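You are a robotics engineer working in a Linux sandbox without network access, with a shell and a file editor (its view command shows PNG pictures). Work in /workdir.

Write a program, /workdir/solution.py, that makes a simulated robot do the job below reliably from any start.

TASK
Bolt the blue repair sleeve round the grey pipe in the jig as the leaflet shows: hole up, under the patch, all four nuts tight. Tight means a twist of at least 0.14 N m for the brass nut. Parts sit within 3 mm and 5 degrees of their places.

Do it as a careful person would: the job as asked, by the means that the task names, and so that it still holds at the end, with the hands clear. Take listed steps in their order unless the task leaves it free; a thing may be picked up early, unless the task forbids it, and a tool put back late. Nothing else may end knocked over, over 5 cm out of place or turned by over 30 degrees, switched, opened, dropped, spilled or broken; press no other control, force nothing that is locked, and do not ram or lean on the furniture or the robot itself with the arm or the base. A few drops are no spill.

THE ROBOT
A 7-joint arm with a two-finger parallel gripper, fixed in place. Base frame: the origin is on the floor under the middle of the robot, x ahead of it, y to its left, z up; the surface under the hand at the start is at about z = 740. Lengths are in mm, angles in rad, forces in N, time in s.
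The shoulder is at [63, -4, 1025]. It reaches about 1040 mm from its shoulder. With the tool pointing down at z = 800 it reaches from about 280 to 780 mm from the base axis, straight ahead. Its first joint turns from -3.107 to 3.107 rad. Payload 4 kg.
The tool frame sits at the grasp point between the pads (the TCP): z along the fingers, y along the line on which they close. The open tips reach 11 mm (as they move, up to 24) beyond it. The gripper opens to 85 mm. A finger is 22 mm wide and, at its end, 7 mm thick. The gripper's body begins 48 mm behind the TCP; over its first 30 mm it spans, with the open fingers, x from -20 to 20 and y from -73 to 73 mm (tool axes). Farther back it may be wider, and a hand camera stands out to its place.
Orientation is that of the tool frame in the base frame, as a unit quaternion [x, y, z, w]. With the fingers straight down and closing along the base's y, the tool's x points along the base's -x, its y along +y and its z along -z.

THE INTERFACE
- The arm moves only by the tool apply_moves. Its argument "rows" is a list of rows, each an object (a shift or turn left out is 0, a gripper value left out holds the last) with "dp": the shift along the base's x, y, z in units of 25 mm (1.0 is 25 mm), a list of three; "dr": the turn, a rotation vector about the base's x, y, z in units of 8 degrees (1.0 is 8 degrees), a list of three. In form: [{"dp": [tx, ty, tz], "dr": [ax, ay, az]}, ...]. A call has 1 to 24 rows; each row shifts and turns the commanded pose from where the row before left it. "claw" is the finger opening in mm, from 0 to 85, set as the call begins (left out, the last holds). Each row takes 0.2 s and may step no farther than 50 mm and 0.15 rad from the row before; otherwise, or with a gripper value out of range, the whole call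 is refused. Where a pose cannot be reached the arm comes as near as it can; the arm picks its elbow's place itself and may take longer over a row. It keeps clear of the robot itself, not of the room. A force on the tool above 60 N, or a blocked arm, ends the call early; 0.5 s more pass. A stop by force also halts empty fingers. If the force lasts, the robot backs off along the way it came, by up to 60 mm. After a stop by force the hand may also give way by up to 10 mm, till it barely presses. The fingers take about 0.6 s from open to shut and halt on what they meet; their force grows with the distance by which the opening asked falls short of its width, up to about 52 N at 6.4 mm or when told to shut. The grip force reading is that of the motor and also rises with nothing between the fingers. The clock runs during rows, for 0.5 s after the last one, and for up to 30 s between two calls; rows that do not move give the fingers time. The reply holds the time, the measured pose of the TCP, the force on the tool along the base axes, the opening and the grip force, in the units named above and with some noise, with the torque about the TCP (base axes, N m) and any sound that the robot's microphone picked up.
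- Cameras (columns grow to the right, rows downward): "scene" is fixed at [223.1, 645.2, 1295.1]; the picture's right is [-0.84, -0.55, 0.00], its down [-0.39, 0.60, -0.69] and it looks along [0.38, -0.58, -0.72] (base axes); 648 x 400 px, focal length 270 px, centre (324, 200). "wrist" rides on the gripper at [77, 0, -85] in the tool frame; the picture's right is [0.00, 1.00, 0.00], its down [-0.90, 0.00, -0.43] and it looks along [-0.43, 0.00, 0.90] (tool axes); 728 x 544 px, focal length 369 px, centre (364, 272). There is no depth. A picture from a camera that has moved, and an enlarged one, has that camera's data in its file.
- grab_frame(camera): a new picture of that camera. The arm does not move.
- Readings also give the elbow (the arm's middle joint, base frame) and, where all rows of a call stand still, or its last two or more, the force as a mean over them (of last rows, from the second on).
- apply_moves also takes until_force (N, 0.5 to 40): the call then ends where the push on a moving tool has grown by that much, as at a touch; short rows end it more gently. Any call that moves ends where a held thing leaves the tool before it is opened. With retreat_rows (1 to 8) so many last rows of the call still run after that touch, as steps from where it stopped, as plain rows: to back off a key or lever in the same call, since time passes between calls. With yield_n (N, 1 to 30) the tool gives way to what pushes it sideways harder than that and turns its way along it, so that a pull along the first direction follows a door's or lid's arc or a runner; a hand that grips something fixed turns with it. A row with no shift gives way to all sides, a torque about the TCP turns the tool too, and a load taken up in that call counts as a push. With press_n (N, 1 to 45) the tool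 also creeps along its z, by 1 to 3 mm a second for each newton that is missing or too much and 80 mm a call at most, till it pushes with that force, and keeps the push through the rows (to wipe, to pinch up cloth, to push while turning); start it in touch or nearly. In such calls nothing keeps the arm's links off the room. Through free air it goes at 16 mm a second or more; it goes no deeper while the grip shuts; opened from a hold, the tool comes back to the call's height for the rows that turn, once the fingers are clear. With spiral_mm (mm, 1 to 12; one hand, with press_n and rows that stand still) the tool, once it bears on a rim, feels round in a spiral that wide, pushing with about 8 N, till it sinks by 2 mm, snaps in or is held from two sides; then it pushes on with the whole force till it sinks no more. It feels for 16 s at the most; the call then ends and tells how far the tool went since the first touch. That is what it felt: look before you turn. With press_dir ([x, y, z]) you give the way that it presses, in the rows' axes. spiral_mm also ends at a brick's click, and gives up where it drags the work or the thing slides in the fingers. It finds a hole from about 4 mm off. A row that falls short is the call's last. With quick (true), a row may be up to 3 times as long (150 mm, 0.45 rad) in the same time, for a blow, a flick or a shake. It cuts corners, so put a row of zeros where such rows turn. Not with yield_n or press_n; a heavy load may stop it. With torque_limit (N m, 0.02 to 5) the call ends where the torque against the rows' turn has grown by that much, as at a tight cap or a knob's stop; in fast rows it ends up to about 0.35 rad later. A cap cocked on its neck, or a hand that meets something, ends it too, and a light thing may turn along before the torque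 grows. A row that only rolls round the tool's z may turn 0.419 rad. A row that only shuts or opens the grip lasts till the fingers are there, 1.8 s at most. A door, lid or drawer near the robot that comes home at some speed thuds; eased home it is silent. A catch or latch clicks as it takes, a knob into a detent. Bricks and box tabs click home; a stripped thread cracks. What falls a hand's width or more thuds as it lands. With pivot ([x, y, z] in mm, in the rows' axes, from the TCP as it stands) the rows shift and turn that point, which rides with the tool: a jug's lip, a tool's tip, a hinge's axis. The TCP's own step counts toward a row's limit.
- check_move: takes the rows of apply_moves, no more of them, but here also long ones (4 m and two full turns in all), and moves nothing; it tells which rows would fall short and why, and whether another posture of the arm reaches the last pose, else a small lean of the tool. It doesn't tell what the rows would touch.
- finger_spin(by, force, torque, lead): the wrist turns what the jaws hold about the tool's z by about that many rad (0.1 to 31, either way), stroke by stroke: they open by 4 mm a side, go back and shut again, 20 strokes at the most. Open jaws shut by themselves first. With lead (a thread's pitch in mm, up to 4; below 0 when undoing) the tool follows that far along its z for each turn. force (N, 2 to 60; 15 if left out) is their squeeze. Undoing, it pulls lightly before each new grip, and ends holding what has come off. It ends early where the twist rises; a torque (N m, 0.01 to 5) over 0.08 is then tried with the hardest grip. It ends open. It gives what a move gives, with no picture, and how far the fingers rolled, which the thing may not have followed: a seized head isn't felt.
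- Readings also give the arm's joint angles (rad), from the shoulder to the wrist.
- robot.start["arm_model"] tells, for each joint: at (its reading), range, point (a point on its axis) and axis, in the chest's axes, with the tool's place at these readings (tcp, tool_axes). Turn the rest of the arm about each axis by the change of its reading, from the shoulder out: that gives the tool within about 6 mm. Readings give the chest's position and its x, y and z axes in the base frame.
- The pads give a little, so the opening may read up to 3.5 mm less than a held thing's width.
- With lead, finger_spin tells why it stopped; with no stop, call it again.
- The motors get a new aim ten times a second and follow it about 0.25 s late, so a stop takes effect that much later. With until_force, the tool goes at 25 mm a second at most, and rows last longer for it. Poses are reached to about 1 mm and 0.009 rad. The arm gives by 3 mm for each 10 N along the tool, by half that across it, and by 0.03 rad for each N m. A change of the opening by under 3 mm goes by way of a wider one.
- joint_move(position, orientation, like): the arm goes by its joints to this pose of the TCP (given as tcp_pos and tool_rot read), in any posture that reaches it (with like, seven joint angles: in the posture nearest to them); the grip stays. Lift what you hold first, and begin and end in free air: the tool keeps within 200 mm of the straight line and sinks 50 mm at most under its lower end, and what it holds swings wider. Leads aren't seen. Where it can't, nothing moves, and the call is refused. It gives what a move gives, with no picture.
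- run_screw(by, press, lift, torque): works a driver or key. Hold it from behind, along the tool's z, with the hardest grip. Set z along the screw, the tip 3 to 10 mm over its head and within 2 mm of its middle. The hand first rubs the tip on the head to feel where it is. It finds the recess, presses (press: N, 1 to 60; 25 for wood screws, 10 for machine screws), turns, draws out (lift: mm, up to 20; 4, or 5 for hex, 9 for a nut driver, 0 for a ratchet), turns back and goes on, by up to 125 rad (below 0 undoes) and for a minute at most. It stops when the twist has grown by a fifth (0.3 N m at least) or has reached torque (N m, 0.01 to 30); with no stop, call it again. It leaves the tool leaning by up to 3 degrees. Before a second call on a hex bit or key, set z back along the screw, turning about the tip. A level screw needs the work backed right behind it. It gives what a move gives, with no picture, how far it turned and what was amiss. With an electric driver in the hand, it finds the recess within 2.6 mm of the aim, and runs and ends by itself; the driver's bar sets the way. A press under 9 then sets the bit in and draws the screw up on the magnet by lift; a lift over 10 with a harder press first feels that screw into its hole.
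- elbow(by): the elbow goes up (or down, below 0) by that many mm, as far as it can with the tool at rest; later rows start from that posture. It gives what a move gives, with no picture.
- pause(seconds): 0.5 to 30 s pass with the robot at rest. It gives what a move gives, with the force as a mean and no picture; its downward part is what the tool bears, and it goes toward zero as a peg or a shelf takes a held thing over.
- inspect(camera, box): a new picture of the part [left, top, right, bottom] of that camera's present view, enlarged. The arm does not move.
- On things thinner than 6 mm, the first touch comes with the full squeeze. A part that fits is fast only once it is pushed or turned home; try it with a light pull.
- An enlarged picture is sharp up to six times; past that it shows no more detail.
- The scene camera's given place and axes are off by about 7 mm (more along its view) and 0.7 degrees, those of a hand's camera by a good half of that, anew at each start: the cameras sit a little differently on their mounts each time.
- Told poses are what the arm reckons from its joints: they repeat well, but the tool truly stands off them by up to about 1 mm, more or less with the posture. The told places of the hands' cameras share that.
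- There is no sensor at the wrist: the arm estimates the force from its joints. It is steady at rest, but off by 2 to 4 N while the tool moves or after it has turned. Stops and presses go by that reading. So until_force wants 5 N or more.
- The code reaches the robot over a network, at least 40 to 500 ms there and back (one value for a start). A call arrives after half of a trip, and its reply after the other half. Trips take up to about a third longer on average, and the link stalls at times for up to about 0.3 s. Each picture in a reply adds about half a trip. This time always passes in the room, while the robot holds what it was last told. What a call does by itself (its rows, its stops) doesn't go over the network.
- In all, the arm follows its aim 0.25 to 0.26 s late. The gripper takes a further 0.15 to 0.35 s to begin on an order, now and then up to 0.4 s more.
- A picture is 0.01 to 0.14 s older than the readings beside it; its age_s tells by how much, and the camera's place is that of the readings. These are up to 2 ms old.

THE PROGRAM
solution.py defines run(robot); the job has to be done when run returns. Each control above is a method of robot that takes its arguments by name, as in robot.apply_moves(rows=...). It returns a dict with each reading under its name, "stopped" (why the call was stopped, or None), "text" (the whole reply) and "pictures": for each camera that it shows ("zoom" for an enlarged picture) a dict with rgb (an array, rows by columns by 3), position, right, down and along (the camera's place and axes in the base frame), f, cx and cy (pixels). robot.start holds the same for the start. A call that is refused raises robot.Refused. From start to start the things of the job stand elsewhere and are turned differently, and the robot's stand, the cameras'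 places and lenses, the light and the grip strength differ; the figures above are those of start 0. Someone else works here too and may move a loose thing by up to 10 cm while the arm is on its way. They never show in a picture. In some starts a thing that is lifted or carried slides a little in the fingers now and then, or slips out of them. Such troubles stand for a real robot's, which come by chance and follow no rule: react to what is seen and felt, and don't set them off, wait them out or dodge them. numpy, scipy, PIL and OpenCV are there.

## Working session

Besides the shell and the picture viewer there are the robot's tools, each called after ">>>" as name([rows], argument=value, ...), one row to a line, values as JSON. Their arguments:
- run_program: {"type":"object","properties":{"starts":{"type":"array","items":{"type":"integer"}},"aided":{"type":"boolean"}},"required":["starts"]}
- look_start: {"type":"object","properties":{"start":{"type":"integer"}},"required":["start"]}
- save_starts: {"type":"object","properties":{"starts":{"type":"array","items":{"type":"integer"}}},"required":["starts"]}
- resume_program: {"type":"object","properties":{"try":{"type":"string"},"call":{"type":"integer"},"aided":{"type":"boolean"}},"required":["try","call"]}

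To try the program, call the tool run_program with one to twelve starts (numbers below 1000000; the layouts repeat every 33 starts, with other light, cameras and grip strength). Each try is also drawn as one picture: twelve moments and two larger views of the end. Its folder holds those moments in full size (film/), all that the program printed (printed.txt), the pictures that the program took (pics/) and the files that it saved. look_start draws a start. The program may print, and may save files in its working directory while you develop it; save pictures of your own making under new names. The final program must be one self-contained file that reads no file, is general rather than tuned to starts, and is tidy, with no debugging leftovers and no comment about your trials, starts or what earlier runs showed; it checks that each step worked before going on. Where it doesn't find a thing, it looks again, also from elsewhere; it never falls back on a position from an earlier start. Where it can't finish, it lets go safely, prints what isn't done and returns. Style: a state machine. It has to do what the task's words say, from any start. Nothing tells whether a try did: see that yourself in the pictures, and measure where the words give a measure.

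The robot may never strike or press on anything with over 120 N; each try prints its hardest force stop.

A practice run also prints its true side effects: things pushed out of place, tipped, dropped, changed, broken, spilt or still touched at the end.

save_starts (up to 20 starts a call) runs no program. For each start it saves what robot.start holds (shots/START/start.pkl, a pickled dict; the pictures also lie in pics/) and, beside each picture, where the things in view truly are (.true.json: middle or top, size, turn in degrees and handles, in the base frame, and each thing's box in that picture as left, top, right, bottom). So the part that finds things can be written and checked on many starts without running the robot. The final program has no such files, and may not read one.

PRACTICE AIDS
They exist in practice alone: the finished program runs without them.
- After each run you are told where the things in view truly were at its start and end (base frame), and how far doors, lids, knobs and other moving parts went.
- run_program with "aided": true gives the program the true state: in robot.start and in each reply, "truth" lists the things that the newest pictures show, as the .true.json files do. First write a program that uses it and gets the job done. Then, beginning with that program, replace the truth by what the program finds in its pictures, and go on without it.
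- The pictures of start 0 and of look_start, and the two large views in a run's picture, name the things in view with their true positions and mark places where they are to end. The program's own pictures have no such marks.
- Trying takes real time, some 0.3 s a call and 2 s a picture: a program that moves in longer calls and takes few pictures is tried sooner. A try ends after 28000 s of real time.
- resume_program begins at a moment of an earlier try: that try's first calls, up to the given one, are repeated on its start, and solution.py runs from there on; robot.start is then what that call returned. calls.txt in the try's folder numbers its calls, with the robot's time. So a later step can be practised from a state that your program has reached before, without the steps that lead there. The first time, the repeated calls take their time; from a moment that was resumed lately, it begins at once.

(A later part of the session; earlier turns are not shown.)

```bash
cd /workdir && cat src/d_arm.py src/e_grips.py src/f_bench.py
```

```text
# ---------------------------------------------------------------- the arm

class Trouble(Exception):
    """A step did not work."""


def pointing(heading, lean=(0, 0, 0), place=(0, 0, 0)):
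    """A tool pose: fingers down and the camera toward the heading, then turned by the rotation vector `lean`."""
    return shift(*place) @ turn(lean) @ turn(heading * Z) @ turn(np.pi * X)


def lean_of(tool):
    return swing(-Z, tool[:3, 2])


def heading_of(tool):
    return yaw_of(turn(-lean_of(tool)) @ tool)


class Arm:
    """Moves the tool, and takes the wrist camera's pictures. Poses are those that the pictures go by."""

    def __init__(self, robot):
        self.robot = robot
        self.reading = robot.start
        self.mount = Mount()
        self.bias = np.zeros(3)
        self.aim = self.tool
        model = robot.start["arm_model"]
        column, shoulder, _, elbow, _, wrist, _ = np.array(model["point"])
        self.shoulder = np.add(robot.start["chest position"], [*column[:2], shoulder[2]])
        links = np.diff([shoulder, elbow, wrist, model["tcp"]], axis=0)
        self.upper_arm, self.forearm, self.hand = np.linalg.norm(links, axis=1)

    @property
    def tool(self):
        return pose(Rotation.from_quat(self.reading["tool_rot"]).as_matrix(), self.reading["tcp_pos"] + self.bias)

    @property
    def opening(self):
        return float(np.clip(self.reading["gripper_width"], 0, 86))

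    @property
    def joints(self):
        return self.reading["joint angles"]

    def register(self, views):
        """Learns, from views in two headings, how the camera's told poses go with the tool's."""
        slopes = np.vstack([np.c_[np.eye(3), view.told_tool[:3, :3]] for view in views])
        offsets = np.concatenate([(view.hand - view.told_tool)[:3, 3] for view in views])
        in_room, on_tool = np.linalg.lstsq(slopes, offsets, rcond=0.2)[0].reshape(2, 3)
        self.bias, self.aim = self.bias + in_room, shift(*in_room) @ self.aim
        self.mount.told = self.mount.pose = shift(*on_tool) @ self.mount.told

    def to_wrist(self, tool):
        return tool[:3, 3] - self.hand * tool[:3, 2] - self.shoulder

    def wrist(self, tool):
        """The angles of the last three joints at a pose, with the elbow up."""
        way = self.to_wrist(tool)
        span, hinge = np.linalg.norm(way), unit(np.cross(Z, way))
        bend = np.arccos(min((span ** 2 + self.forearm ** 2 - self.upper_arm ** 2) / (2 * span * self.forearm), 1))
        forearm = unit(apply(turn(bend * hinge), way))
        axes = np.array([np.cross(hinge, forearm), hinge, forearm]) @ tool[:3, :3]
        return np.arctan2(axes[1, 2], axes[0, 2]), np.arccos(axes[2, 2]), np.arctan2(axes[2, 1], axes[2, 0])

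    def roll(self, tool=None):
        """The angle of the last joint at a pose, or at the present one."""
        if tool is None:
            return self.joints[6] + wrap(self.roll(self.aim) - self.joints[6])
        return self.wrist(tool)[2]

    def spans(self, tool, spare=8.0):
        return np.linalg.norm(self.to_wrist(tool)) < self.upper_arm + self.forearm - spare

    def reaches(self, tool):
        """Whether the arm gets there with some way to spare, and with its wrist so bent that it cannot flip over."""
        way, (twist, bend, roll) = self.to_wrist(tool), self.wrist(tool)
        return (self.spans(tool) and self.spans(raised(tool, 20), 5) and np.hypot(*way[:2]) > 250
                and abs(twist) < 1.3 and 0.35 < bend < 1.95 and abs(roll) < 162 * DEG)

    def within_reach(self, tool, pivot=None):
        """The pose, leant toward the robot about the pivot as far as it takes to reach it."""
        pivot = tool[:3, 3] if pivot is None else pivot
        axis = unit(np.cross(pivot - self.shoulder, Z))
        leant = (about(pivot, lean * DEG * axis) @ tool for lean in range(50))
        return next(filter(self.spans, leant), tool)

    def viewpoint(self, target, roll, away):
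        """The tool pose that shows the target, clear of the fingers, from that far away."""
        tool = pointing(roll + np.arctan2(*(target - self.shoulder)[1::-1]))
        sight = self.mount.pose[:3, 3] + away * apply(turn(-15 * DEG * Y), Z)
        return self.within_reach(shift(*(target - apply(tool, sight))) @ tool, target)

    def call(self, control, **arguments):
        """Runs a control that moves the arm its own way."""
        self.reading = getattr(self.robot, control)(**arguments)
        self.aim = self.tool
        return self.reading

    def follow(self, poses, step=40.0, rest=0, **options):
        """Goes straight from pose to pose, `step` mm a row at most; tells whether nothing stopped it."""
        rows, last = [], self.aim
        for target in poses:
            way, twist = target[:3, 3] - last[:3, 3], turn_between(last, target)
            count = int(max(np.linalg.norm(way) / step, np.linalg.norm(twist) / 0.14)) + 1
            rows += [{"dp": (way / count / 25).tolist(), "dr": (twist / count / (8 * DEG)).tolist()}] * count
            last = target
        rows += [{}] * rest
        for first in range(0, len(rows), 24):
            self.call("apply_moves", rows=rows[first:first + 24], **options)
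            if self.reading["stopped"] or "out of reach" in self.reading["text"]:
                return False
        self.aim = last
        return True

    def move(self, *poses, **options):
        if not self.follow(poses, **options):
            raise Trouble(f"the arm stopped ({self.reading['stopped'] or 'out of reach'})")

    def claw(self, opening):
        self.move(rest=3, claw=float(np.clip(opening, 0, FULLY_OPEN)))

    def look(self, points=None, margin=8.0):
        """A picture; with points, the part round them enlarged."""
        if points is None:
            picture = self.robot.grab_frame(camera="wrist")["pictures"]["wrist"]
        else:
            whole = self.robot.start["pictures"]["wrist"]
            size = np.array(whole["rgb"].shape[1::-1])
            seen = apply(inverse(self.tool @ self.mount.pose), points)
            depth = np.maximum(seen[:, 2:], 30)
            pixels = np.vstack([(seen[:, :2] + s * margin) / depth for s in SIDES]) * whole["f"] + size / 2
            half = size * np.clip((np.ptp(pixels, axis=0) / size).max(), 1 / 6, 1) / 2
            middle = np.clip((pixels.min(0) + pixels.max(0)) / 2, half, size - half)
            box = np.r_[middle - half, middle + half].round().astype(int).tolist()
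            picture = self.robot.inspect(camera="wrist", box=box)["pictures"]["zoom"]
        return View(picture, self.tool, self.opening, self.mount)

    def sweep(self, target, height, step):
        """The poses of a way to above the target, no lower than the height, with the last joint within its range."""
        ends = [np.r_[T[:2, 3], max(T[2, 3], height), lean_of(T), roll]
                for T, roll in ((self.aim, self.roll()), (target, self.roll(target)))]
        change = ends[1] - ends[0]
        rows = np.linspace(*ends, int(max(np.linalg.norm(change[:3]) / step, np.linalg.norm(change[3:]) / 0.13)) + 2)
        return [self.within_reach(pointing(roll - self.roll(pointing(0, lean, place)), lean, place))
                for place, lean, roll in zip(rows[:, :3], rows[:, 3:6], rows[:, 6])]

    def fly(self, poses, **options):
        """A move through free air; at its end the elbow is up, and the aim is drawn toward the measured pose."""
        self.move(*poses, rest=1, **options)
        if abs(self.joints[2]) > 0.5:
            aim = self.aim
            self.call("elbow", by=200)
            self.move(aim, rest=1)
        way, twist = (self.tool - self.aim)[:3, 3], turn_between(self.aim, self.tool)
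        self.aim = shift(*0.3 * way) @ about(self.aim[:3, 3], 0.3 * twist) @ self.aim

    def feel(self, target, force):
        """Goes slowly to the target, or until something is in the way."""
        self.follow([target], step=5, until_force=force)


# ---------------------------------------------------------------- ways to grip the parts

# A pinch, in the part's frame: the tool's heading (at 0 the fingers close along y), the middle between the finger
# tips, the width there, how far the tool may lean about the closing line, and how unwelcome the pinch is.
# The tips go `press` deeper than planned, down to what the part lies on; they let it go `drop` over its place
# (below 0 they press it home); leaning, they move along the part by `pivot`; `rolls` turn the pinch about x.
Pinch = namedtuple("Pinch", "heading tips width lean cost press drop pivot rolls", defaults=(0, 0, 4, (0,)))
PINCHES = {
    "lower shell": [*(Pinch(90, (0, y, 8), 59.6, 30, abs(y) / 4) for y in (0, -20, 20, -29, 29)),
                    *(Pinch(0, (x, 0, 25), 69, 30, 14) for x in (-17, 17))],
    "upper shell": [Pinch(0, (0, 0, 10), 76.3, 4, 0), Pinch(90, (0, 0, 14.7), 60, 20, 12),
                    *(Pinch(90, (0, y, 2), 60, 20, 10) for y in (-30.5, 30.5)),
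                    *(Pinch(0, (x, 0, 10), 80.6, 30, 14) for x in (-17, 17))],
    "pipe": [Pinch(0, (x, 0, -5), 26.8, 20, cost, rolls=range(-45, 46, 5))
             for out, cost in ((53, 0), (48, 1), (59, 1), (65, 3), (0, 0), (24, 1)) for x in {-out, out}],
    "patch": [Pinch(90, (0, 0, 12), 56, 6, 0, drop=2), Pinch(90, (0, 0, 3.5), 56, 50, 10, pivot=20),
              *(Pinch(0, (x, 0, 3), 32, 30, 14 + abs(x) / 2, press=1.5, pivot=20) for x in (0, -4, 4, -9, 9, -16, 16))],
    "washer": [*(Pinch(heading, (0, 0, -3.5), 18.7, 12, 0, drop=3) for heading in range(0, 180, 15)),
               *(Pinch(heading, (0, 0, -0.2), 18.7, 9, 20, press=2, drop=2) for heading in range(0, 180, 15)),
               Pinch(90, (0, 0, -2), 18.7, 45, 60, drop=12, pivot=11, rolls=range(-90, 91, 15))],
    "nut": [*(Pinch(heading, (0, 0, -2.5), 13, 12, 0, drop=-3) for heading in (0, 60, 120)),
            *(Pinch(heading, (0, 0, 1), 13, 30, 30, drop=4) for heading in (0, 60, 120)),
            Pinch(90, (0, 0, -5.2), 15, 55, 0, press=1.5, drop=12, pivot=11, rolls=(-90, 90))]}

# A grip: the tool's pose in the part's frame, and the opening with which the fingers go round the part.
Grip = namedtuple("Grip", "hold width opening cost press drop")


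@lru_cache(maxsize=None)
def grips_of(kind):
    """Every pinch, from both sides and at every lean; leaning fingers keep their lowest corner at its height."""
    leans = sorted({s * lean for s in SIDES for lean in (0, 2, 4, 6, 9, 12, 16, 20, 25, 30, 35, 40, 45, 50, 55)})
    grips = []
    for pinch in PINCHES[kind]:
        for flip, lean, roll, room in product((0, 180), leans, pinch.rolls, (8, 4.5)):
            if abs(lean) <= pinch.lean:
                sine = np.sin(lean * DEG)
                tips = (turn(roll * DEG * X) @ pointing((pinch.heading + flip) * DEG, place=pinch.tips)
                        @ shift(pinch.pivot * sine, 0, -11 * abs(sine)) @ turn(lean * DEG * Y))
                end_unseen = apply(inverse(tips), SHAPES[kind].wire)[:, 0].max() > 85
                cost = pinch.cost + 2 * abs(lean) + abs(roll) / 3 + 2 * (8 - room) + 6 * end_unseen
                grips.append(Grip(tips @ shift(z=-tip_reach(pinch.width)), pinch.width,
                                  min(pinch.width + room, FULLY_OPEN), cost, pinch.press, pinch.drop))
    return grips


# ---------------------------------------------------------------- what is where

LIKELY, SURE = 0.25, 0.42
WORKSPACE = [(340, -40), (820, 720)]


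class Bench:
    """Knows where things are, by looking at them, and takes the hand past them."""

    def __init__(self, arm):
        self.arm = arm
        self.level = 740.0
        self.places = {}
        self.missing = {}
        self.pegged = {}
        self.chart = None
        self.held = None
        self.in_hand = None

    def others(self, *names):
        return [(shape_of(name), place) for name, place in self.places.items() if name not in (*names, self.held)]

    def around(self, name, place=None):
        """The bench and the other things, or those of them that are near enough to a place to hide some of it."""
        things = self.others(name, "backdrop")
        return [(BENCH, shift(z=self.level))] + [it for it in things if place is None or distance(place, it[1]) < 220]

    def note(self, name, place):
        self.places[name] = upright(name, place)
        self.missing.pop(name, None)
        if name == "peg board":
            self.places.update({piece: place @ on_board for piece, on_board in self.pegged.items()})

    def doubt(self, name, *whereabouts):
        """Forgets where a thing is; it will be sought at its last place, or at and between the given ones."""
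        if name in self.places:
            last = self.places.pop(name)
            self.missing[name] = whereabouts or [last]

    def travel(self, target, opening=None):
        """Takes the hand to the target: high when it is empty, slowly and not far up when it carries a part."""
        def clear(tool):
            load = [(shape_of(self.held), tool @ self.in_hand)] if self.held else []
            return (all(apply(place, shape.wire)[:, 2].min() > self.level + 28 for shape, place in load)
                    and clearance(hand_at(tool, opening or self.arm.opening) + load, self.others(), 14) >= 14)

        for height in range(60 if self.held else 150, 300, 10):
            way = self.arm.sweep(target, self.level + height, 26 if self.held else 38)
            if all(map(clear, way)):
                break
        steps = int(distance(way[-1], target) / (12 if self.held else 25)) + 1
        way += [raised(target, height) for height in np.linspace(way[-1][2, 3] - target[2, 3], 0, steps + 1)[1:]]
        self.arm.fly(map(self.arm.within_reach, way), **({} if opening is None else {"claw": float(opening)}))

    def home(self):
        """Goes up, and then by the joints to the usual posture, over the near corner of the bench."""
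        arm = self.arm
        start = arm.viewpoint(np.array([490, 60, self.level]), 70 * DEG, 380)
        arm.follow([raised(arm.aim, max(start[2, 3] - arm.aim[2, 3], 0))])
        arm.call("joint_move", position=start[:3, 3].tolist(), like=[0.1, 0.5, 0, 1.4, 0, 1.3, 1.2],
                 orientation=Rotation.from_matrix(start[:3, :3]).as_quat().tolist())

    def view(self, spot, roll, away, points=None):
        self.travel(self.arm.viewpoint(np.array(spot, float), roll * DEG, away), FULLY_OPEN)
        return self.arm.look(points)

    def sides(self):
        """Three rolls of the hand, for looks from all round, beginning with the nearest."""
        return np.array([120, 0, -120]) * (1 if self.arm.roll() > 0 else -1)

    def look_round(self, points):
        away = np.clip(1.1 * np.ptp(points, axis=0).max(), 250, 380)
        return [self.view((points.min(0) + points.max(0)) / 2, roll, away, points) for roll in self.sides()]

    def scan(self, roll):
        """Pictures of all the bench within reach, out along its near side and back along its far side."""
        near = [self.view((490, y, self.level), roll, 380) for y in (60, 250, 440, 630)]
        return near + [self.view((680, y, self.level), roll - 170, 380) for y in (600, 430, 260, 90)]

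    def detect(self, name, views, spots=WORKSPACE, margin=0, least=LIKELY):
        """The poses, best first, at which the views show the thing within the margin of the box round the spots."""
        detector = detect_large if name in FACES else detect_small
        found = detector(kind_of(name), views, self.level, spots, margin, self.around(name))
        poses = []
        for score, place in sorted(found, key=score_of, reverse=True):
            if score > least and all(distance(place, other) > 6 for other in poses):
                poses.append(place)
        return poses

    def survey(self, roll):
        """Finds the jig, calibrates the camera on it, and notes what else the pictures show."""
        self.places, self.pegged = {}, {}
        views = self.scan(roll)
        self.arm.register(views)
        self.arm.mount.balance(views)
        views += self.settle_jig(views)
        for name in ("peg board", "wrench", "pipe rest"):
            for place in self.detect(name, views)[:1]:
                self.note(name, place)
        for name in ("lower shell", "upper shell", "pipe", "patch"):
            any(self.examine(name, place) for place in self.detect(name, views)[:3])
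        self.find("pipe")
        self.read_pegs(views)
        jig = self.places["jig"]
        back = max(apply(place, shape.wire)[:, 0].max() for shape, place in self.others("wrench"))
        self.note("backdrop", shift(max(jig[0, 3] + 120, back + 15), jig[1, 3], self.level))
        self.chart = Chart(views, self.level, [place[:3, 3] for _, place in self.others("backdrop")], 60)

    def settle_jig(self, views):
        """Notes the jig and the bench's level; gives the close views that this took."""
        for jig in self.detect("jig", views, least=0.1)[:1]:
            jig = calibrate(jig, best_views(SHAPES["jig"], jig, views, 4))
            pocket, close = apply(jig, list(product((-37, 37), (-29, 29), [14]))), []
            for roll in self.sides():
                close += [self.view(jig[:3, 3] + 15 * Z, roll, 235), self.arm.look(pocket)]
            jig = calibrate(jig, close)
            if agreement(SHAPES["jig"], [jig], close)[0] > LIKELY:
                self.level, self.places["jig"] = jig[2, 3], jig
                return close[::2]
        raise Trouble("the jig is not to be seen")

    def read_pegs(self, views):
        """Notes which row of pegs bears the washers, and which the nuts."""
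        board = self.find("peg board")
        near = best_views(SHAPES["peg board"], board, views, 4)

        def row(names, side):
            return {name: flat(x, 20 * side, PEG_SHOULDER + standing(name), np.pi / 2) for name, x in zip(names, PEGS)}

        def washers_in(side):
            return sum(agreement(SHAPES["washer"], [board @ peg], near)[0] for peg in row(WASHERS, side).values())

        side = max(SIDES, key=washers_in)
        self.pegged = {**row(WASHERS, side), **row(NUTS, -side)}
        self.note("peg board", board)

    def close_up(self, name, place):
        return self.arm.look(apply(place, shape_of(name).wire))

    def confirm(self, name, guess, spread):
        """Whether a close look from here shows the thing near the guess; if so, its place is noted."""
        score, place = recognise(shape_of(name), guess, [self.close_up(name, guess)], spread, self.around(name, guess))
        if score > SURE:
            self.note(name, place)
        return score > SURE

    def examine(self, name, guess):
        """The same with close looks from three sides, which also tell its height and how it leans."""
        views = self.look_round(apply(guess, shape_of(name).wire))
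        score, place = locate(shape_of(name), guess, views, self.around(name, guess), *[(4, 4), (7, 9)][name in FACES])
        if score > SURE:
            self.note(name, place)
        return score > SURE

    def onto_stud(self, goal):
        """A goal on a stud, shifted to where that stud shows from here: the sleeve has play in its pocket."""
        stud = shift(*goal[:2, 3], self.level + PLATE_TOP)
        view = self.arm.look(apply(stud, [STUD_TOP * Z]))
        others = self.around(self.held, goal) + [(shape_of(self.held), view.hand @ self.in_hand)]
        score, place = recognise(STUD, stud, [view], (2.5, 2.5, 0, 0, 0, 0), others, solid=False)
        return shift(*(place - stud)[:2, 3]) @ goal if score > SURE else goal

    def find(self, name):
        """The place of a thing; if that is not known, it is sought where it was last, round there, and all over."""
        if name in self.places:
            return self.places[name]
        if name in self.pegged:
            self.doubt("peg board")
            self.find("peg board")
            if distance(self.places[name], self.missing[name][0]) > 3:
                return self.places[name]
            del self.places[name], self.pegged[name]
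        for guess in self.guesses(name):
            if self.examine(name, guess):
                return self.places[name]
        raise Trouble(f"the {name} is not to be found")

    def guesses(self, name):
        """Yields ever more far-fetched places for a missing thing, taking new pictures as needed."""
        def as_before(place):
            turned = whereabouts and abs(wrap(yaw_of(place) - yaw_of(whereabouts[0]))) > np.pi / 2
            return place @ turn(np.pi * Z) if turned else place

        whereabouts = self.missing.get(name, [])
        if len(whereabouts) == 1:
            yield whereabouts[0]
        spots = np.array([(*place[:2, 3], self.level + 10) for place in whereabouts])
        for margin in ((130,) if name in FACES else (50, 130)) if whereabouts else ():
            views = self.look_round(np.vstack([spots + s * margin * way for s in SIDES for way in (X, Y)]))
            yield from map(as_before, self.detect(name, views, spots, margin)[:3])
        yield from map(as_before, self.detect(name, self.scan(40))[:3])

    def bare_places(self, name):
        """Poses in which a part would lie on bare bench, with room round it and not far from the robot."""
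        length, width = 2 * shape_of(name).bounds[1][:2] + 30
        bare = self.chart.mean(bareness)
        far = ramp(np.linalg.norm(self.chart.points[..., :2] - self.arm.shoulder[:2], axis=2), 600, 800)

        def merit(yaw):
            return self.chart.under(bare, length, width, yaw) - far / 2

        peaks = self.chart.peaks(merit, np.arange(0, 180, 15) * DEG, 12, (15, 15, 50 * DEG))
        places = [flat(x, y, self.level + standing(name), yaw) for x, y, yaw in peaks]
        return [place for place in places if clearance([(shape_of(name), place)], self.others(name), 6) >= 6]
```

```bash
cd /workdir && cat src/g_hand.py src/h_job.py
```

```text
# ---------------------------------------------------------------- picking and placing

APPROACH = 55.0

# How far over its seat a part is clear of all that stands round it.
RISE = {"lower shell": 12, "pipe": 18, "patch": 31, "upper shell": 35, "washer": 14, "nut": 5}


class Hand:
    """Takes parts and puts them down."""

    def __init__(self, bench):
        self.bench, self.arm = bench, bench.arm
        self.grip = None
        self.origin = None
        self.blocked = []

    @property
    def gripping(self):
        return self.arm.reading["gripper_force"] > 6

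    def room(self, tool, opening, others):
        """The room that the hand has at a pose and on its way to it, up to 3 mm; below 0 if it cannot be there."""
        if not self.arm.reaches(tool):
            return -1.0
        room = 3.0 if apply(tool, gripper_shape(round(opening)).wire)[:, 2].min() > self.bench.level else -1.0
        way = [(tool @ shift(z=-back), opening) for back in (0, 15, 35)]
        way += [(raised(tool @ shift(z=-APPROACH), up), min(opening + 20, FULLY_OPEN)) for up in (0, 45)]
        for stage in way:
            if room > 0:
                room = clearance(hand_at(*stage), others, room)
        return room

    def plan(self, name, goals, grips):
        """The best of the grips on a part, and the one of goals(grip) to take it to; None if no grip will do."""
        arm, place, others = self.arm, self.bench.places[name], self.bench.others(name)
        roll, rooms, options = arm.roll(), {}, []

        def room(tool, opening):
            key = (*tool.round(2).flat, opening)
            if key not in rooms:
                rooms[key] = self.room(tool, opening, others)
            return rooms[key]

        for grip in grips:
            tool = place @ grip.hold
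            failed = sum(distance(tool, bad) < 14 and abs(tool[:3, 1] @ bad[:3, 1]) > 0.95 for bad in self.blocked)
            cost = grip.cost + abs(arm.roll(tool) - roll) + 30 * failed
            options += [(cost + extra, needed, grip, tool) for needed, extra in ((3.0, 0), (1.5, 10), (0.4, 30))]
        for _, needed, grip, tool in sorted(options, key=score_of):
            if room(tool, grip.opening) >= needed and self.room(tool, grip.opening, [(shape_of(name), place)]) > 0.4:
                for goal in sorted(goals(grip), key=lambda goal: abs(arm.roll(goal @ grip.hold) - arm.roll(tool))):
                    if room(raised(goal, max(grip.drop, 0)) @ grip.hold, grip.opening) > 0.2:
                        return grip, goal
        return None

    def reach_for(self, name, planner):
        """Brings the open fingers round a part, by a plan that is made anew after each look; gives the goal."""
        arm, bench = self.arm, self.bench
        seen = False
        for _ in range(8):
            place, plan = bench.find(name), planner()
            if plan is None:
                raise Trouble(f"no grip on the {name} is free")
            self.grip, goal = plan
            tool = place @ self.grip.hold
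            above = arm.within_reach(tool @ shift(z=-APPROACH))
            if seen and distance(arm.aim, above) < 15 and np.linalg.norm(turn_between(arm.aim, above)) < 0.3:
                arm.fly([above, arm.within_reach(tool @ shift(z=10 - APPROACH))], claw=self.grip.opening)
                arm.feel(raised(tool, -self.grip.press), 10)
                if distance(arm.tool, tool) > 2.5 + self.grip.press / 2:
                    self.blocked.append(tool)
                    raise Trouble(f"the fingers met something on their way to the {name}")
                return goal
            bench.travel(above, min(self.grip.opening + 20, FULLY_OPEN))
            seen = bench.confirm(name, place, leeway(shape_of(name), 4))
            if not seen:
                bench.doubt(name)
        raise Trouble(f"the {name} is not where it was seen")

    def check_hold(self):
        """Looks how the part sits in the fingers, as it may have slid; gives its pose."""
        bench, name = self.bench, self.bench.held
        if not self.gripping:
            raise Trouble(f"the {name} has left the fingers")
        shape, view = shape_of(name), bench.close_up(name, self.arm.tool @ bench.in_hand)
        guess, tips = view.hand @ bench.in_hand, view.hand @ shift(z=tip_reach(self.arm.opening) - 4)
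        others = bench.around(name, guess)
        score, place = fit(shape, guess, [view], (1, 1, 0.05, 0.003, 0.003, 0.02), others, tips)
        for spread in ((3, 1, 3, 0.02, 0.1, 0.05), (10, 1, 8, 0.02, 0.4, 0.05)):
            slid = recognise(shape, guess, [view], spread, others, tips, rounds=7)
            if min(slid[0], agreement(shape, [place, slid[1]], [view], others)[1]) > score + 0.08:
                score, place = slid
        if score < (LIKELY + SURE) / 2:
            raise Trouble(f"the {name} does not sit well in the fingers")
        bench.in_hand = inverse(view.hand) @ place
        return place

    def take(self, name):
        arm, bench = self.arm, self.bench
        arm.claw(self.grip.width - 8)
        if not -4 < arm.opening - self.grip.width < 1.5:
            self.blocked.append(arm.tool)
            raise Trouble(f"the fingers did not close on the {name}")
        self.origin = bench.places[name]
        bench.held, bench.in_hand = name, inverse(arm.tool) @ self.origin
        bench.pegged.pop(name, None)

    def tool_for(self, place, height):
        """The tool pose that holds the part that high over a place."""
        return raised(place, height) @ inverse(self.bench.in_hand)

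    def carry(self, goal):
        """Brings the held part well over the goal, and gives the height from which it is to be lowered with care."""
        height = max(RISE[kind_of(self.bench.held)], self.grip.drop + 5)
        self.arm.move(raised(self.arm.aim, 16), step=8)
        self.bench.travel(self.arm.within_reach(self.tool_for(goal, height + 16)))
        return height

    def put(self, goal):
        """Carries the held part to the goal and lowers it; if it catches, tries again a little to each side."""
        arm, bench, name = self.arm, self.bench, self.bench.held
        self.check_hold()
        height = self.carry(goal)
        if name not in PARTS and sideways(goal, bench.places["jig"]) < 40:
            goal = bench.onto_stud(goal)
        for aside in ((0, 0), (0, 0), (1.3, 0), (-1.3, 0), (0, 1.3), (0, -1.3)):
            self.check_hold()
            arm.move(arm.within_reach(self.tool_for(goal @ shift(*aside), height)), step=6)
            arm.feel(self.tool_for(goal @ shift(*aside), self.grip.drop), 8)
            part = self.check_hold()
            over = part[2, 3] - goal[2, 3]
            if sideways(part, goal) < (1.4 if name in NUTS else 2.5) and over < 2 + max(self.grip.drop, 0):
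                return
            arm.fly([raised(arm.aim, max(height - over, 5))], step=8)
        raise Trouble(f"the {name} does not go down into its place")

    def twist(self, goal):
        """Turns the held part where it lies; for a long turn it is lifted a little."""
        twist = turn_between(goal, self.arm.aim @ self.bench.in_hand)
        angle = np.linalg.norm(twist)
        stages = [about(goal[:3, 3], share * twist) @ goal for share in np.linspace(1, 0, 3 + int(angle / 0.13))]
        self.arm.move(*(self.tool_for(stage, 8 * ramp(angle, 12 * DEG, 30 * DEG)) for stage in stages), step=8)
        self.arm.feel(self.tool_for(goal, 0), 8)

    def let_go(self):
        """Opens the fingers and backs them out."""
        arm, bench = self.arm, self.bench
        if bench.held:
            bench.note(bench.held, arm.tool @ bench.in_hand)
        bench.held = None
        if self.gripping:
            arm.claw(max(arm.opening + 4.5, self.grip.opening))
        if arm.aim[2, 3] < bench.level + 150:
            arm.fly([arm.within_reach(arm.aim @ shift(z=-back)) for back in (20, APPROACH)], step=15)

    def release(self, goal):
        """Lets the part go and sees that it stays at the goal."""
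        name = self.bench.held
        self.let_go()
        if not self.bench.confirm(name, goal, leeway(shape_of(name), 3, 0.3, 1.5 if name == "patch" else 0.2)):
            raise Trouble(f"the {name} is not where it was put")

    def transfer(self, name, planner, mover):
        goal = self.reach_for(name, planner)
        self.take(name)
        mover(goal)
        self.release(goal)

    def empty(self):
        """After trouble: sets down what the fingers still hold, where it came from or else where it is."""
        arm, bench, name = self.arm, self.bench, self.bench.held
        origin, self.origin = self.origin, None
        if name and not self.gripping:
            bench.doubt(name, bench.places[name], arm.tool)
            bench.held = None
        elif name and origin is not None:
            if sideways(arm.tool @ bench.in_hand, origin) > 4:
                self.carry(raised(origin, 10))
            arm.feel(raised(arm.aim, origin[2, 3] - (arm.aim @ bench.in_hand)[2, 3] - 2), 8)
        elif name:
            arm.feel(raised(arm.aim, bench.level - arm.aim[2, 3]), 8)
        self.let_go()


# ---------------------------------------------------------------- the job

PITCH = 1.25
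THREAD = STUD_TOP - AXIS_HEIGHT - BOSS_TOP - WASHER_HEIGHT
SNUG, TIGHT = 0.06, 0.25
TRIES = 6


def turned(place, step):
    """The pose turned about its z by every multiple of `step` degrees."""
    return [place @ turn(yaw * DEG * Z) for yaw in range(0, 360, step)]


class Job:
    """The state machine: each state is a method that does one step, checks it and gives the next state."""

    def __init__(self, robot):
        self.arm = Arm(robot)
        self.bench = Bench(self.arm)
        self.hand = Hand(self.bench)
        self.mishaps = (Trouble, robot.Refused)
        self.troubles = Counter()
        self.untried = list(NUTS)

    def run(self):
        state = self.survey
        while state:
            try:
                state = state()
            except self.mishaps as trouble:
                print(f"{state.__name__}: {trouble}")
                self.troubles[self.at_work()] += 1
                state = self.recover if self.troubles[self.at_work()] < TRIES else self.give_up

    # ---- what is done and what is left

    def seat(self, name):
        """The pose of a part in the finished sleeve."""
        if name == "lower shell":
            return self.bench.places["jig"] @ shift(z=PLATE_TOP)
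        lower = self.bench.places["lower shell"]
        axis = flat(*lower[:2, 3], self.bench.level + PLATE_TOP + AXIS_HEIGHT, yaw_of(lower))
        if name in PARTS:
            return axis
        return axis @ shift(*STUDS[int(name[-1]) - 1], BOSS_TOP + WASHER_HEIGHT * (name in NUTS) + standing(name))

    def seated(self, name):
        if name not in self.bench.places:
            return False
        off = inverse(self.seat(name)) @ self.bench.places[name]
        if name not in PARTS:
            return np.linalg.norm(off[:2, 3]) < 5 and abs(off[2, 3]) < 2.2
        return np.linalg.norm(off[:3, 3]) < 2.5 and max(angle_between(off[:3, 2], Z), abs(off[1, 0])) < 3.5 * DEG

    def left(self):
        """The parts that are still to be fitted, in their order."""
        return list(dropwhile(self.seated, PARTS + WASHERS + NUTS))

    def at_work(self):
        return (*self.left(), *self.untried, None)[0]

    # ---- plans

    def plan(self, name, place, grips, step):
        """A plan that takes a part to a place, turned by any multiple of `step` degrees."""
        def goals(grip):
            roll = np.arctan2(-grip.hold[1, 2], -grip.hold[2, 2]) if name == "pipe" else 0
            return [goal @ turn(roll * X) for goal in turned(place, step)]

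        return self.hand.plan(name, goals, grips)

    def seating(self, name):
        grips = [grip for grip in grips_of(kind_of(name)) if grip.drop <= 3]
        return self.plan(name, self.seat(name), grips, 180 if name in PARTS else 15)

    def parking(self, name):
        """A plan that puts a part aside: out of the way, or where it can be gripped anew."""
        bench = self.bench
        places = bench.bare_places(name)[:3]
        if name == "pipe" and "pipe rest" in bench.places:
            places = [bench.places["pipe rest"] @ shift(x, 0, REST_HEIGHT) for x in (-20, 20)] + places
        plans = (self.plan(name, place, grips_of(kind_of(name)), 180 if name in PARTS else 15) for place in places)
        return next(filter(None, plans), None)

    def rolling(self, seat, wanted):
        """A plan that rolls the seated pipe by as much of the wanted angle as one grip allows."""
        ends = [grip for grip in grips_of("pipe") if abs(grip.hold[0, 2]) < 0.01
                and grip.hold[0, 3] * grip.hold[0, 0] < -40]
        for step in np.unique(np.minimum(abs(wanted), np.arange(80, 0, -10) * DEG))[::-1] * np.sign(wanted):
            grips = [grip._replace(cost=grip.cost + 10 * angle_between((turn(step * X) @ grip.hold)[:3, 2], -Z))
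                     for grip in ends]
            plan = self.hand.plan("pipe", lambda grip: [seat @ turn(step * X)], grips)
            if plan:
                return plan
        return None

    def spinning(self, name, places):
        """A plan that holds a nut as squarely as it can at one of the places."""
        grips = [grip for grip in grips_of("nut") if grip.drop < 0 and angle_between(grip.hold[:3, 2], -Z) < 7 * DEG]
        return self.hand.plan(name, lambda grip: places, [grip._replace(cost=5 * grip.cost) for grip in grips])

    # ---- steps that several states share

    def install(self, name):
        """Puts a part in its seat, by way of a bare place if no one grip serves for both taking and seating it."""
        for _ in range(4):
            if self.seated(name):
                return
            self.hand.transfer(name, lambda: self.seating(name) or self.parking(name), self.hand.put)
        raise Trouble(f"the {name} is not in its seat")

    def turn_up(self, mark, along):
        """Rolls the pipe, always the same way, until a mark that far along it shows, and then until it is on top."""
        def lookout(seat):
            return arm.within_reach(seat @ pointing(0, place=(-53, 0, 75)))

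        arm, bench = self.arm, self.bench
        seat = min(turned(self.seat("pipe"), 180), key=lambda seat: abs(arm.roll(lookout(seat))))
        others = bench.around("pipe", seat)
        for _ in range(14):
            bench.travel(lookout(seat), 60)
            if not bench.confirm("pipe", seat, leeway(SHAPES["pipe"], 3)):
                raise Trouble("the pipe is not in its seat")
            view = arm.look(apply(seat @ shift(along), list(product((-14, 14), (-14, 14), (0, 14)))))
            pipe = fit(SHAPES["pipe"], bench.places["pipe"], [view], (0, 1, 0.1, 0, 0, 0.005), others)[1]
            roll = mark(pipe @ shift(along), view, others)
            if roll is not None and abs(roll) < 2.5 * DEG and distance(pipe, seat) < 2:
                return
            wanted = -np.pi * np.sign(seat[1, 0]) if roll is None else -roll
            self.hand.transfer("pipe", lambda: self.rolling(seat, wanted), self.hand.twist)
        raise Trouble("the hole does not come up")

    def start_nut(self, name):
        """Brings a nut onto its stud, unless it is there, and leaves the fingers round it."""
        bench, hand, top = self.bench, self.hand, raised(self.seat(name), THREAD)

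        def on_stud():
            return sideways(bench.places[name], top) < 4 and bench.places[name][2, 3] < top[2, 3] + 1

        def planner():
            if on_stud():
                return self.spinning(name, [bench.places[name]])
            return self.spinning(name, turned(top, 15)) or self.parking(name)

        for _ in range(3):
            goal = hand.reach_for(name, planner)
            if on_stud():
                return
            hand.take(name)
            hand.put(goal)
            if distance(goal, top) < 1:
                bench.note(name, self.arm.tool @ bench.in_hand)
                bench.held = None
                return
            hand.release(goal)
        raise Trouble(f"the {name} cannot be brought to its stud")

    def screw(self, name, torque):
        """Turns a nut down onto its washer, until it takes that torque."""
        self.start_nut(name)
        arm, bench = self.arm, self.bench
        for _ in range(6):
            reply = arm.call("finger_spin", by=31, force=20, lead=PITCH, torque=torque)
            height = max(bench.places[name][2, 3] - PITCH * reply["fingers rolled"] / (2 * np.pi), self.seat(name)[2, 3])
            tips = apply(arm.tool, tip_reach(self.hand.grip.width) * Z)
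            if not bench.confirm(name, flat(*tips[:2], height, heading_of(arm.tool)), (3, 3, 3, 0, 0, 0.5)):
                raise Trouble(f"the {name} is not on its stud")
            if "twist" in (reply["stopped"] or ""):
                if not self.seated(name):
                    raise Trouble(f"the {name} binds above its washer")
                self.hand.let_go()
                return
            arm.move(shift(*(bench.places[name][:3, 3] - 2.5 * Z - tips)) @ arm.aim)
        raise Trouble(f"the {name} does not come tight")

    # ---- the states

    def survey(self):
        self.bench.home()
        self.bench.survey(70 + 15 * sum(self.troubles.values()))
        return self.clear_jig

    def clear_jig(self):
        """Puts aside the parts that lie on the jig before their turn; a stray patch would hide the hole."""
        bench, space = self.bench, Shape()
        space.box((-78, 78), (-45, 45), (PLATE_TOP, 80), 0)
        for name in reversed(PARTS):
            if name in bench.missing:
                bench.find(name)
        early = [name for k, name in enumerate(self.left()) if name in bench.places and (k or name == "patch")]
        for name in sorted(set(early) & set(PARTS), key=lambda name: -bench.places[name][2, 3]):
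            if clearance([(shape_of(name), bench.places[name])], [(space, bench.places["jig"])], 1) < 0:
                self.hand.transfer(name, lambda: self.parking(name), self.hand.put)
        return self.lower_shell

    def lower_shell(self):
        self.install("lower shell")
        return self.pipe

    def pipe(self):
        self.install("pipe")
        return self.patch if self.seated("patch") else self.hole_up

    def hole_up(self):
        self.turn_up(hole_roll, 0)
        return self.patch

    def patch(self):
        self.install("patch")
        self.bench.confirm("lower shell", self.bench.places["lower shell"], leeway(SHAPES["lower shell"], 1))
        return self.upper_shell

    def upper_shell(self):
        self.install("upper shell")
        return self.washers

    def washers(self):
        for name in WASHERS:
            self.install(name)
        return self.nuts

    def nuts(self):
        for name in NUTS:
            if not self.seated(name):
                self.screw(name, SNUG)
        return self.true_up

    def true_up(self):
        """The pipe rolls a little as the nuts are turned; its seam tells how far the hidden hole is from the top."""
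        self.turn_up(lambda *picture: seam_roll(*picture) or 0.0, -55)
        return self.tighten if self.untried else self.finish

    def tighten(self):
        """Tightens the nuts, crosswise."""
        while self.untried:
            self.screw(self.untried[0], TIGHT)
            self.untried.pop(0)
        return self.true_up

    def finish(self):
        self.bench.travel(self.arm.viewpoint(self.seat("pipe")[:3, 3], self.arm.roll(), 330))
        print("The sleeve is bolted on.")

    def recover(self):
        """Empties the hand, and doubts the part at work and the loose one under it, which it may have knocked."""
        name = self.at_work()
        self.hand.empty()
        if self.bench.chart is None:
            return self.survey
        if self.arm.joints[5] < 0:
            self.bench.home()
        self.bench.doubt(name)
        if name in PARTS[1:] and sideways(self.bench.find(name), self.seat(name)) > 50:
            self.bench.doubt(PARTS[PARTS.index(name) - 1])
        return self.clear_jig

    def give_up(self):
        for _ in range(3):
            with suppress(*self.mishaps):
                self.hand.empty()
                break
        print("Not done:", ", ".join([f"fitting the {name}" for name in self.left()]
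                                     + [f"tightening the {name}" for name in self.untried]) or "moving the hand away")


def run(robot):
    Job(robot).run()
```

```bash
cd /workdir && cat dev/hooks.py dev/hooks2.py dev/tools.py dev/data.py dev/ed.py L.sh; ls runs | tr '\n' ' '; df -h . | tail -1; nproc
```

```text
# ================= dev only
import pickle, time, traceback
np.set_printoptions(precision=2,suppress=True,linewidth=200)
cv2.setNumThreads(1)
LOG=open('log.txt','w')
def log(*a): print(*a,file=LOG,flush=True)
class Rec:
    def __init__(s,r): s.r=r; s.start=r.start; s.Refused=r.Refused; s.calls=[]; s.truth=list(r.start.get('truth',[])); s.n=0
    def __getattr__(s,n):
        f=getattr(s.r,n)
        def g(**kw):
            s.n+=1
            o=f(**kw)
            s.calls.append((n,kw,{k:(v if k!='pictures' else {c:{a:b for a,b in p.items() if a!='rgb'} for c,p in v.items()}) for k,v in o.items()}))
            if o.get('pictures'): s.truth=o.get('truth',[])
            if 'tcp_pos' in o:
                extra={k:v for k,v in o.items() if k not in('stopped','text','clock','tcp_pos','tool_rot','wrist_force','wrist_torque','gripper_width','gripper_force','joint angles','elbow','pictures','truth') and not k.startswith(('joints allow','chest'))}
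                log(f'  #{s.n}',n,{k:(len(v) if k=='rows' else v) for k,v in kw.items()},'t',o['clock'],o['tcp_pos'],'F',o['wrist_force'],'T',o['wrist_torque'],'w',o['gripper_width'],o['gripper_force'],o['stopped'] or '',extra or '')
                if n=='finger_spin' or o['stopped']: log('     TEXT',o['text'].split('clock')[0].replace('\n',' | '))
            else: log(f'  #{s.n}',n,kw.get('box',''))
            return o
        return g
_run=run
def run(robot):
    r=Rec(robot)
    try: _run(r)
    except Exception: log(traceback.format_exc()); print(traceback.format_exc()[-600:])
    pickle.dump(({k:v for k,v in r.start.items() if k!='pictures'},r.calls),open('calls.pkl','wb'))

# ---- tracing of the real program (dev only); goes after hooks.py
STATE={'fits':[],'notes':[]}
JOB=[None]
def _wrap(cls,name,post=None,pre=None):
    f=getattr(cls,name) if cls else globals()[name]
    def g(*a,**k):
        if pre: pre(*a,**k)
        t=time.process_time(); o=f(*a,**k)
        if post: post(o,time.process_time()-t,*a,**k)
        return o
    g.__name__=name
    if cls: setattr(cls,name,g)
    else: globals()[name]=g
def ps(T): return f'[{T[0,3]:.1f} {T[1,3]:.1f} {T[2,3]:.1f}] yaw {yaw_of(T)/DEG:.1f} tilt {angle_between(T[:3,2],Z)/DEG:.1f}'
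TN={'studded lower shell':'lower shell','arched upper shell':'upper shell','rubber patch':'patch','holed grey pipe':'pipe','peg board':'peg board','pipe rest':'pipe rest','wrench block':'wrench','thick washer':'washer','brass nut':'nut'}
def tru(name,T,truth=None):
    c=[t for t in (JOB[0].arm.robot.truth if truth is None else truth) if TN.get(t['name'])==kind_of(name)]
    if not c: return ''
    t=min(c,key=lambda t:np.linalg.norm(T[:2,3]-t['centre'][:2])); return f"truth {t['centre']} {t['yaw']:.0f} tilt {t['tilt']} d={np.linalg.norm(T[:2,3]-t['centre'][:2]):.1f}"
def _init(o,t,s,r): JOB[0]=s
_wrap(Job,'__init__',_init)
def _look(o,t,s,*a,**k): o.n=s.robot.n; o.truth=s.robot.truth; STATE['last']=o.n
_wrap(Arm,'look',_look)
def _rec(o,t,shape,guess,views,*a,**k): STATE['rec']=(o,[v.n for v in views]); STATE['scores'].append(o[0])
STATE['scores']=[]
_wrap(None,'recognise',_rec); _wrap(None,'locate',_rec)
def _conf(tag):
    def f(o,t,s,name,guess,*a,**k):
        (sc,T),ns=STATE['rec']; STATE['fits'].append((ns,name,T,sc))
        log(f'{tag} {name} {o} {sc:.2f} {ps(T)} off {(T-guess)[:3,3]} {tru(name,T)} #{ns[-1]} {t:.1f}s')
    return f
_wrap(Bench,'confirm',_conf('CONFIRM')); _wrap(Bench,'examine',_conf('EXAMINE'))
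_ch=Hand.check_hold
def _check(h):
    s=h.bench; H=s.in_hand; t=time.process_time(); STATE['scores']=[]
    try: o=_ch(h)
    except Trouble:
        (sc,T),ns=STATE['rec']; STATE['fits'].append((ns,s.held,T,sc)); log(f'HOLD-FAIL {s.held} {np.array(STATE["scores"])} {tru(s.held,T)} #{ns[-1]}'); raise
    (sc,T),ns=STATE['rec']; STATE['fits'].append((ns,s.held,o,sc))
    log(f'HOLD {s.held} {np.array(STATE["scores"])} moved {(s.in_hand-H)[:3,3]} {turn_between(H,s.in_hand)/DEG} {ps(o)} {tru(s.held,o)} #{ns[-1]} {time.process_time()-t:.1f}s'); return o
Hand.check_hold=_check
def _gen(n):
    f=globals()[n]
    def g(*a,**k):
        for o in f(*a,**k): STATE['det'].append(round(float(o[0]),2)); yield o
    globals()[n]=g
_gen('detect_large'); _gen('detect_small')
def _det(o,t,s,name,views,*a,**k):
    truth=[x for v in views for x in v.truth]
    log(f'DETECT {name} {sorted(STATE["det"])[::-1][:4]} '+(f'{ps(o[0])} {tru(name,o[0],truth)}' if o else 'NONE')+f' {t:.1f}s')
_wrap(Bench,'detect',_det,lambda *a,**k:STATE.update(det=[]))
def _cal(o,t,jig,views,*a):
    e=inverse(TOLD_MOUNT)@views[0].mount.pose; log(f'CAL {ps(o)} {agreement(SHAPES["jig"],[o],views)[0]:.2f} mount {e[:3,3]} {turn_between(np.eye(4),e)/DEG} {t:.1f}s')
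_wrap(None,'calibrate',_cal)
def _plan(o,t,s,name,*a,**k):
    log(f'PLAN {name} {t:.1f}s '+('NONE' if o is None else f'hold {o[0].hold[:3,3]} z {o[0].hold[:3,2]} w {o[0].width} op {o[0].opening} cost {o[0].cost:.0f} goal {ps(o[1])}'))
_wrap(Hand,'plan',_plan)
_wrap(None,'hole_roll',lambda o,t,pipe,*a:log('ROLL',None if o is None else round(o/DEG,1),tru('pipe',pipe)))
_wrap(Job,'screw',lambda o,t,s,name:log('SCREWED',name,o))
def _snap(s,tag):
    b=s.bench; STATE['notes'].append((tag,s.arm.robot.n,dict(places=dict(b.places),pegged=dict(b.pegged),missing=dict(b.missing),level=b.level),dict(aim=s.arm.aim,bias=s.arm.bias,looks=s.arm.looks),list(s.untried)))
    STATE.update(mount=s.arm.mount.pose,cast=s.arm.mount.cast,places=b.places,level=b.level); pickle.dump({**STATE,'rec':None},open('state.pkl','wb'))
    if b.chart is not None and not os.path.exists('chart.pkl'): pickle.dump(b.chart.__dict__,open('chart.pkl','wb'))
import os
for _n in ('survey','clear_jig','lower_shell','pipe','hole_up','patch','upper_shell','washers','nuts','tighten','finish','recover','give_up'):
    if hasattr(Job,_n): _wrap(Job,_n,pre=lambda s,_n=_n:(log('=====',_n,s.arm.reading['clock'],'#%d'%s.arm.robot.n),_snap(s,_n)))
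_ti=Trouble.__init__
def _tr(s,m): _ti(s,m); log('TROUBLE',m)
Trouble.__init__=_tr
_run2=run
def run(robot):
    import resource
    _run2(robot); j=JOB[0]; _snap(j,'end'); log('END',j.left(),'cpu',round(time.process_time()),'MB',resource.getrusage(0).ru_maxrss//1024)
import sys,pickle,glob,time,json
sys.path.insert(0,'/workdir/dev')
from sol import *
np.set_printoptions(precision=2,suppress=True,linewidth=160)
NAMES={'studded lower shell':'lower shell','arched upper shell':'upper shell','rubber patch':'patch','holed grey pipe':'pipe','peg board':'peg board','pipe rest':'pipe rest','wrench block':'wrench','sleeve leaflet':'leaflet'}
def load(f,mount,opening=85.3):
    d=pickle.load(open(f,'rb')); v=View(list(d['pictures'].values())[0],opening,mount); v.truth=d.get('truth',[]); return v
def draw(v,items,others=(),label=None,col=(255,0,0)):
    im=np.ascontiguousarray(np.clip(v.rgb,0,255).astype(np.uint8))
    for sh,T in items:
        if T is None: continue
        for p in visible_edges(v,sh,inverse(v.camera)@T,others)[1]:
            cv2.circle(im,tuple(np.round(p*16).astype(int).tolist()),10,col,-1,cv2.LINE_AA,4)
    if label: cv2.putText(im,label,(4,16),0,.55,(255,0,255),2)
    return im
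def sheet(ims,cols,out,sc=1):
    ims=[cv2.resize(i,(int(728*sc),int(544*sc)),interpolation=cv2.INTER_AREA) for i in ims]
    while len(ims)%cols: ims.append(ims[0]*0)
    cv2.imwrite(out,np.vstack([np.hstack(ims[i:i+cols]) for i in range(0,len(ims),cols)])[...,::-1])
import os
from PIL import Image
class Run:
    """recorded run: views by my call index"""
    def __init__(s,d):
        s.d=d if d.startswith('/') else '/workdir/runs/'+d
        s.start,s.calls=pickle.load(open(s.d+'/calls.pkl','rb'))[:2]; s.mount=Mount()
        fs=sorted([f for f in glob.glob(s.d+'/pics/*.png') if not os.path.basename(f).startswith('000_')],key=lambda f:int(os.path.basename(f).split('_')[0]))
        s.idx=[i+1 for i,c in enumerate(s.calls) if c[2].get('pictures')]
        s.files=dict(zip(s.idx,fs[-len(s.idx):]))
        if os.path.exists(s.d+'/state.pkl'):
            s.state=pickle.load(open(s.d+'/state.pkl','rb')); s.mount.pose=s.state['mount']
    def view(s,n):
        c=s.calls[n-1][2]; p=dict(list(c['pictures'].values())[0]); p['rgb']=np.array(Image.open(s.files[n]).convert('RGB'))
        w=[x[2]['gripper_width'] for x in s.calls[:n] if 'gripper_width' in x[2]][-1]
        v=View(p,float(np.clip(w,0,86)),s.mount); v.truth=c.get('truth',[]); v.n=n; return v
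from tools import *
cv2.setNumThreads(1)
S8=(0,1,3,4,5,6,7,8,11,13,15,20)
def jview(f,m,w=85.3):
    p=json.load(open(f[:-4]+'.json')); p['rgb']=np.array(Image.open(f).convert('RGB')); return View(p,w,m)
def truth(s):
    ds=glob.glob(f'/workdir/runs/00[56]_start{s%33}')
    if not ds: return {}
    return {NAMES[t['name']]:t for i in range(4) for t in pickle.load(open(f'{ds[0]}/s{i}.pkl','rb')).get('truth',[]) if t['name'] in NAMES}
def survey(d,recal=False):
    d='/workdir/runs/'+d; m=Mount()
    fs=sorted([f for f in glob.glob(d+'/pics/*.png') if '/000_' not in f],key=lambda f:int(os.path.basename(f).split('_')[0]))[:14]
    vs=[jview(f,m) for f in fs]; wide,close=vs[:8],vs[8:]; m.balance(wide)
    if os.path.exists(d+'/cal.pkl') and not recal: J,m.pose=pickle.load(open(d+'/cal.pkl','rb'))
    else:
        J=Bench(None).detect('jig',wide,least=0.1)[0]; J=calibrate(J,best_views(SHAPES['jig'],J,wide,4))
        if len(close)==6 and close[1].f>500: J=calibrate(J,close)
        pickle.dump((J,m.pose),open(d+'/cal.pkl','wb'))
    if not(len(close)==6 and close[1].f>500): close=[]
    return wide,close,truth(int(d.split('start')[1])),J
def edit(f,*pairs):
    p='/workdir/src/'+f; s=open(p).read()
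    for a,b in zip(pairs[::2],pairs[1::2]):
        if isinstance(a,tuple):
            i=s.index(a[0]); j=s.index(a[1],i) if a[1] else len(s); s=s[:i]+b+s[j:]
        else:
            assert s.count(a)==1,(s.count(a),a); s=s.replace(a,b)
    open(p,'w').write(s)
#!/bin/bash
# L.sh run [all] : compact log
if [ -n "$2" ]; then cat /workdir/runs/$1/log.txt; else grep -v "^  #" /workdir/runs/$1/log.txt; fi | sed 's/apply_moves //; s/  */ /g; s/\.0,/,/g; s/\.0\]/]/g; s/ {.mean force.*//; s/ [0-9.]*s$//; s/ T \[[^]]*\]//' | cut -c1-200
002_start1 004_start1 005_start0 005_start1 005_start2 005_start3 005_start4 005_start5 005_start6 006_start10 006_start11 006_start12 006_start13 006_start14 006_start15 006_start18 006_start19 006_start20 006_start7 006_start8 006_start9 007_start12 008_start0 008_start1 008_start11 008_start13 008_start15 008_start20 008_start3 008_start4 008_start5 008_start6 008_start7 008_start8 009_start5 009_start6 010_start33 010_start34 010_start36 010_start38 010_start39 010_start40 010_start41 010_start44 010_start48 010_start53 /dev/vda        252G  3.2G   78G   4% /
2
```

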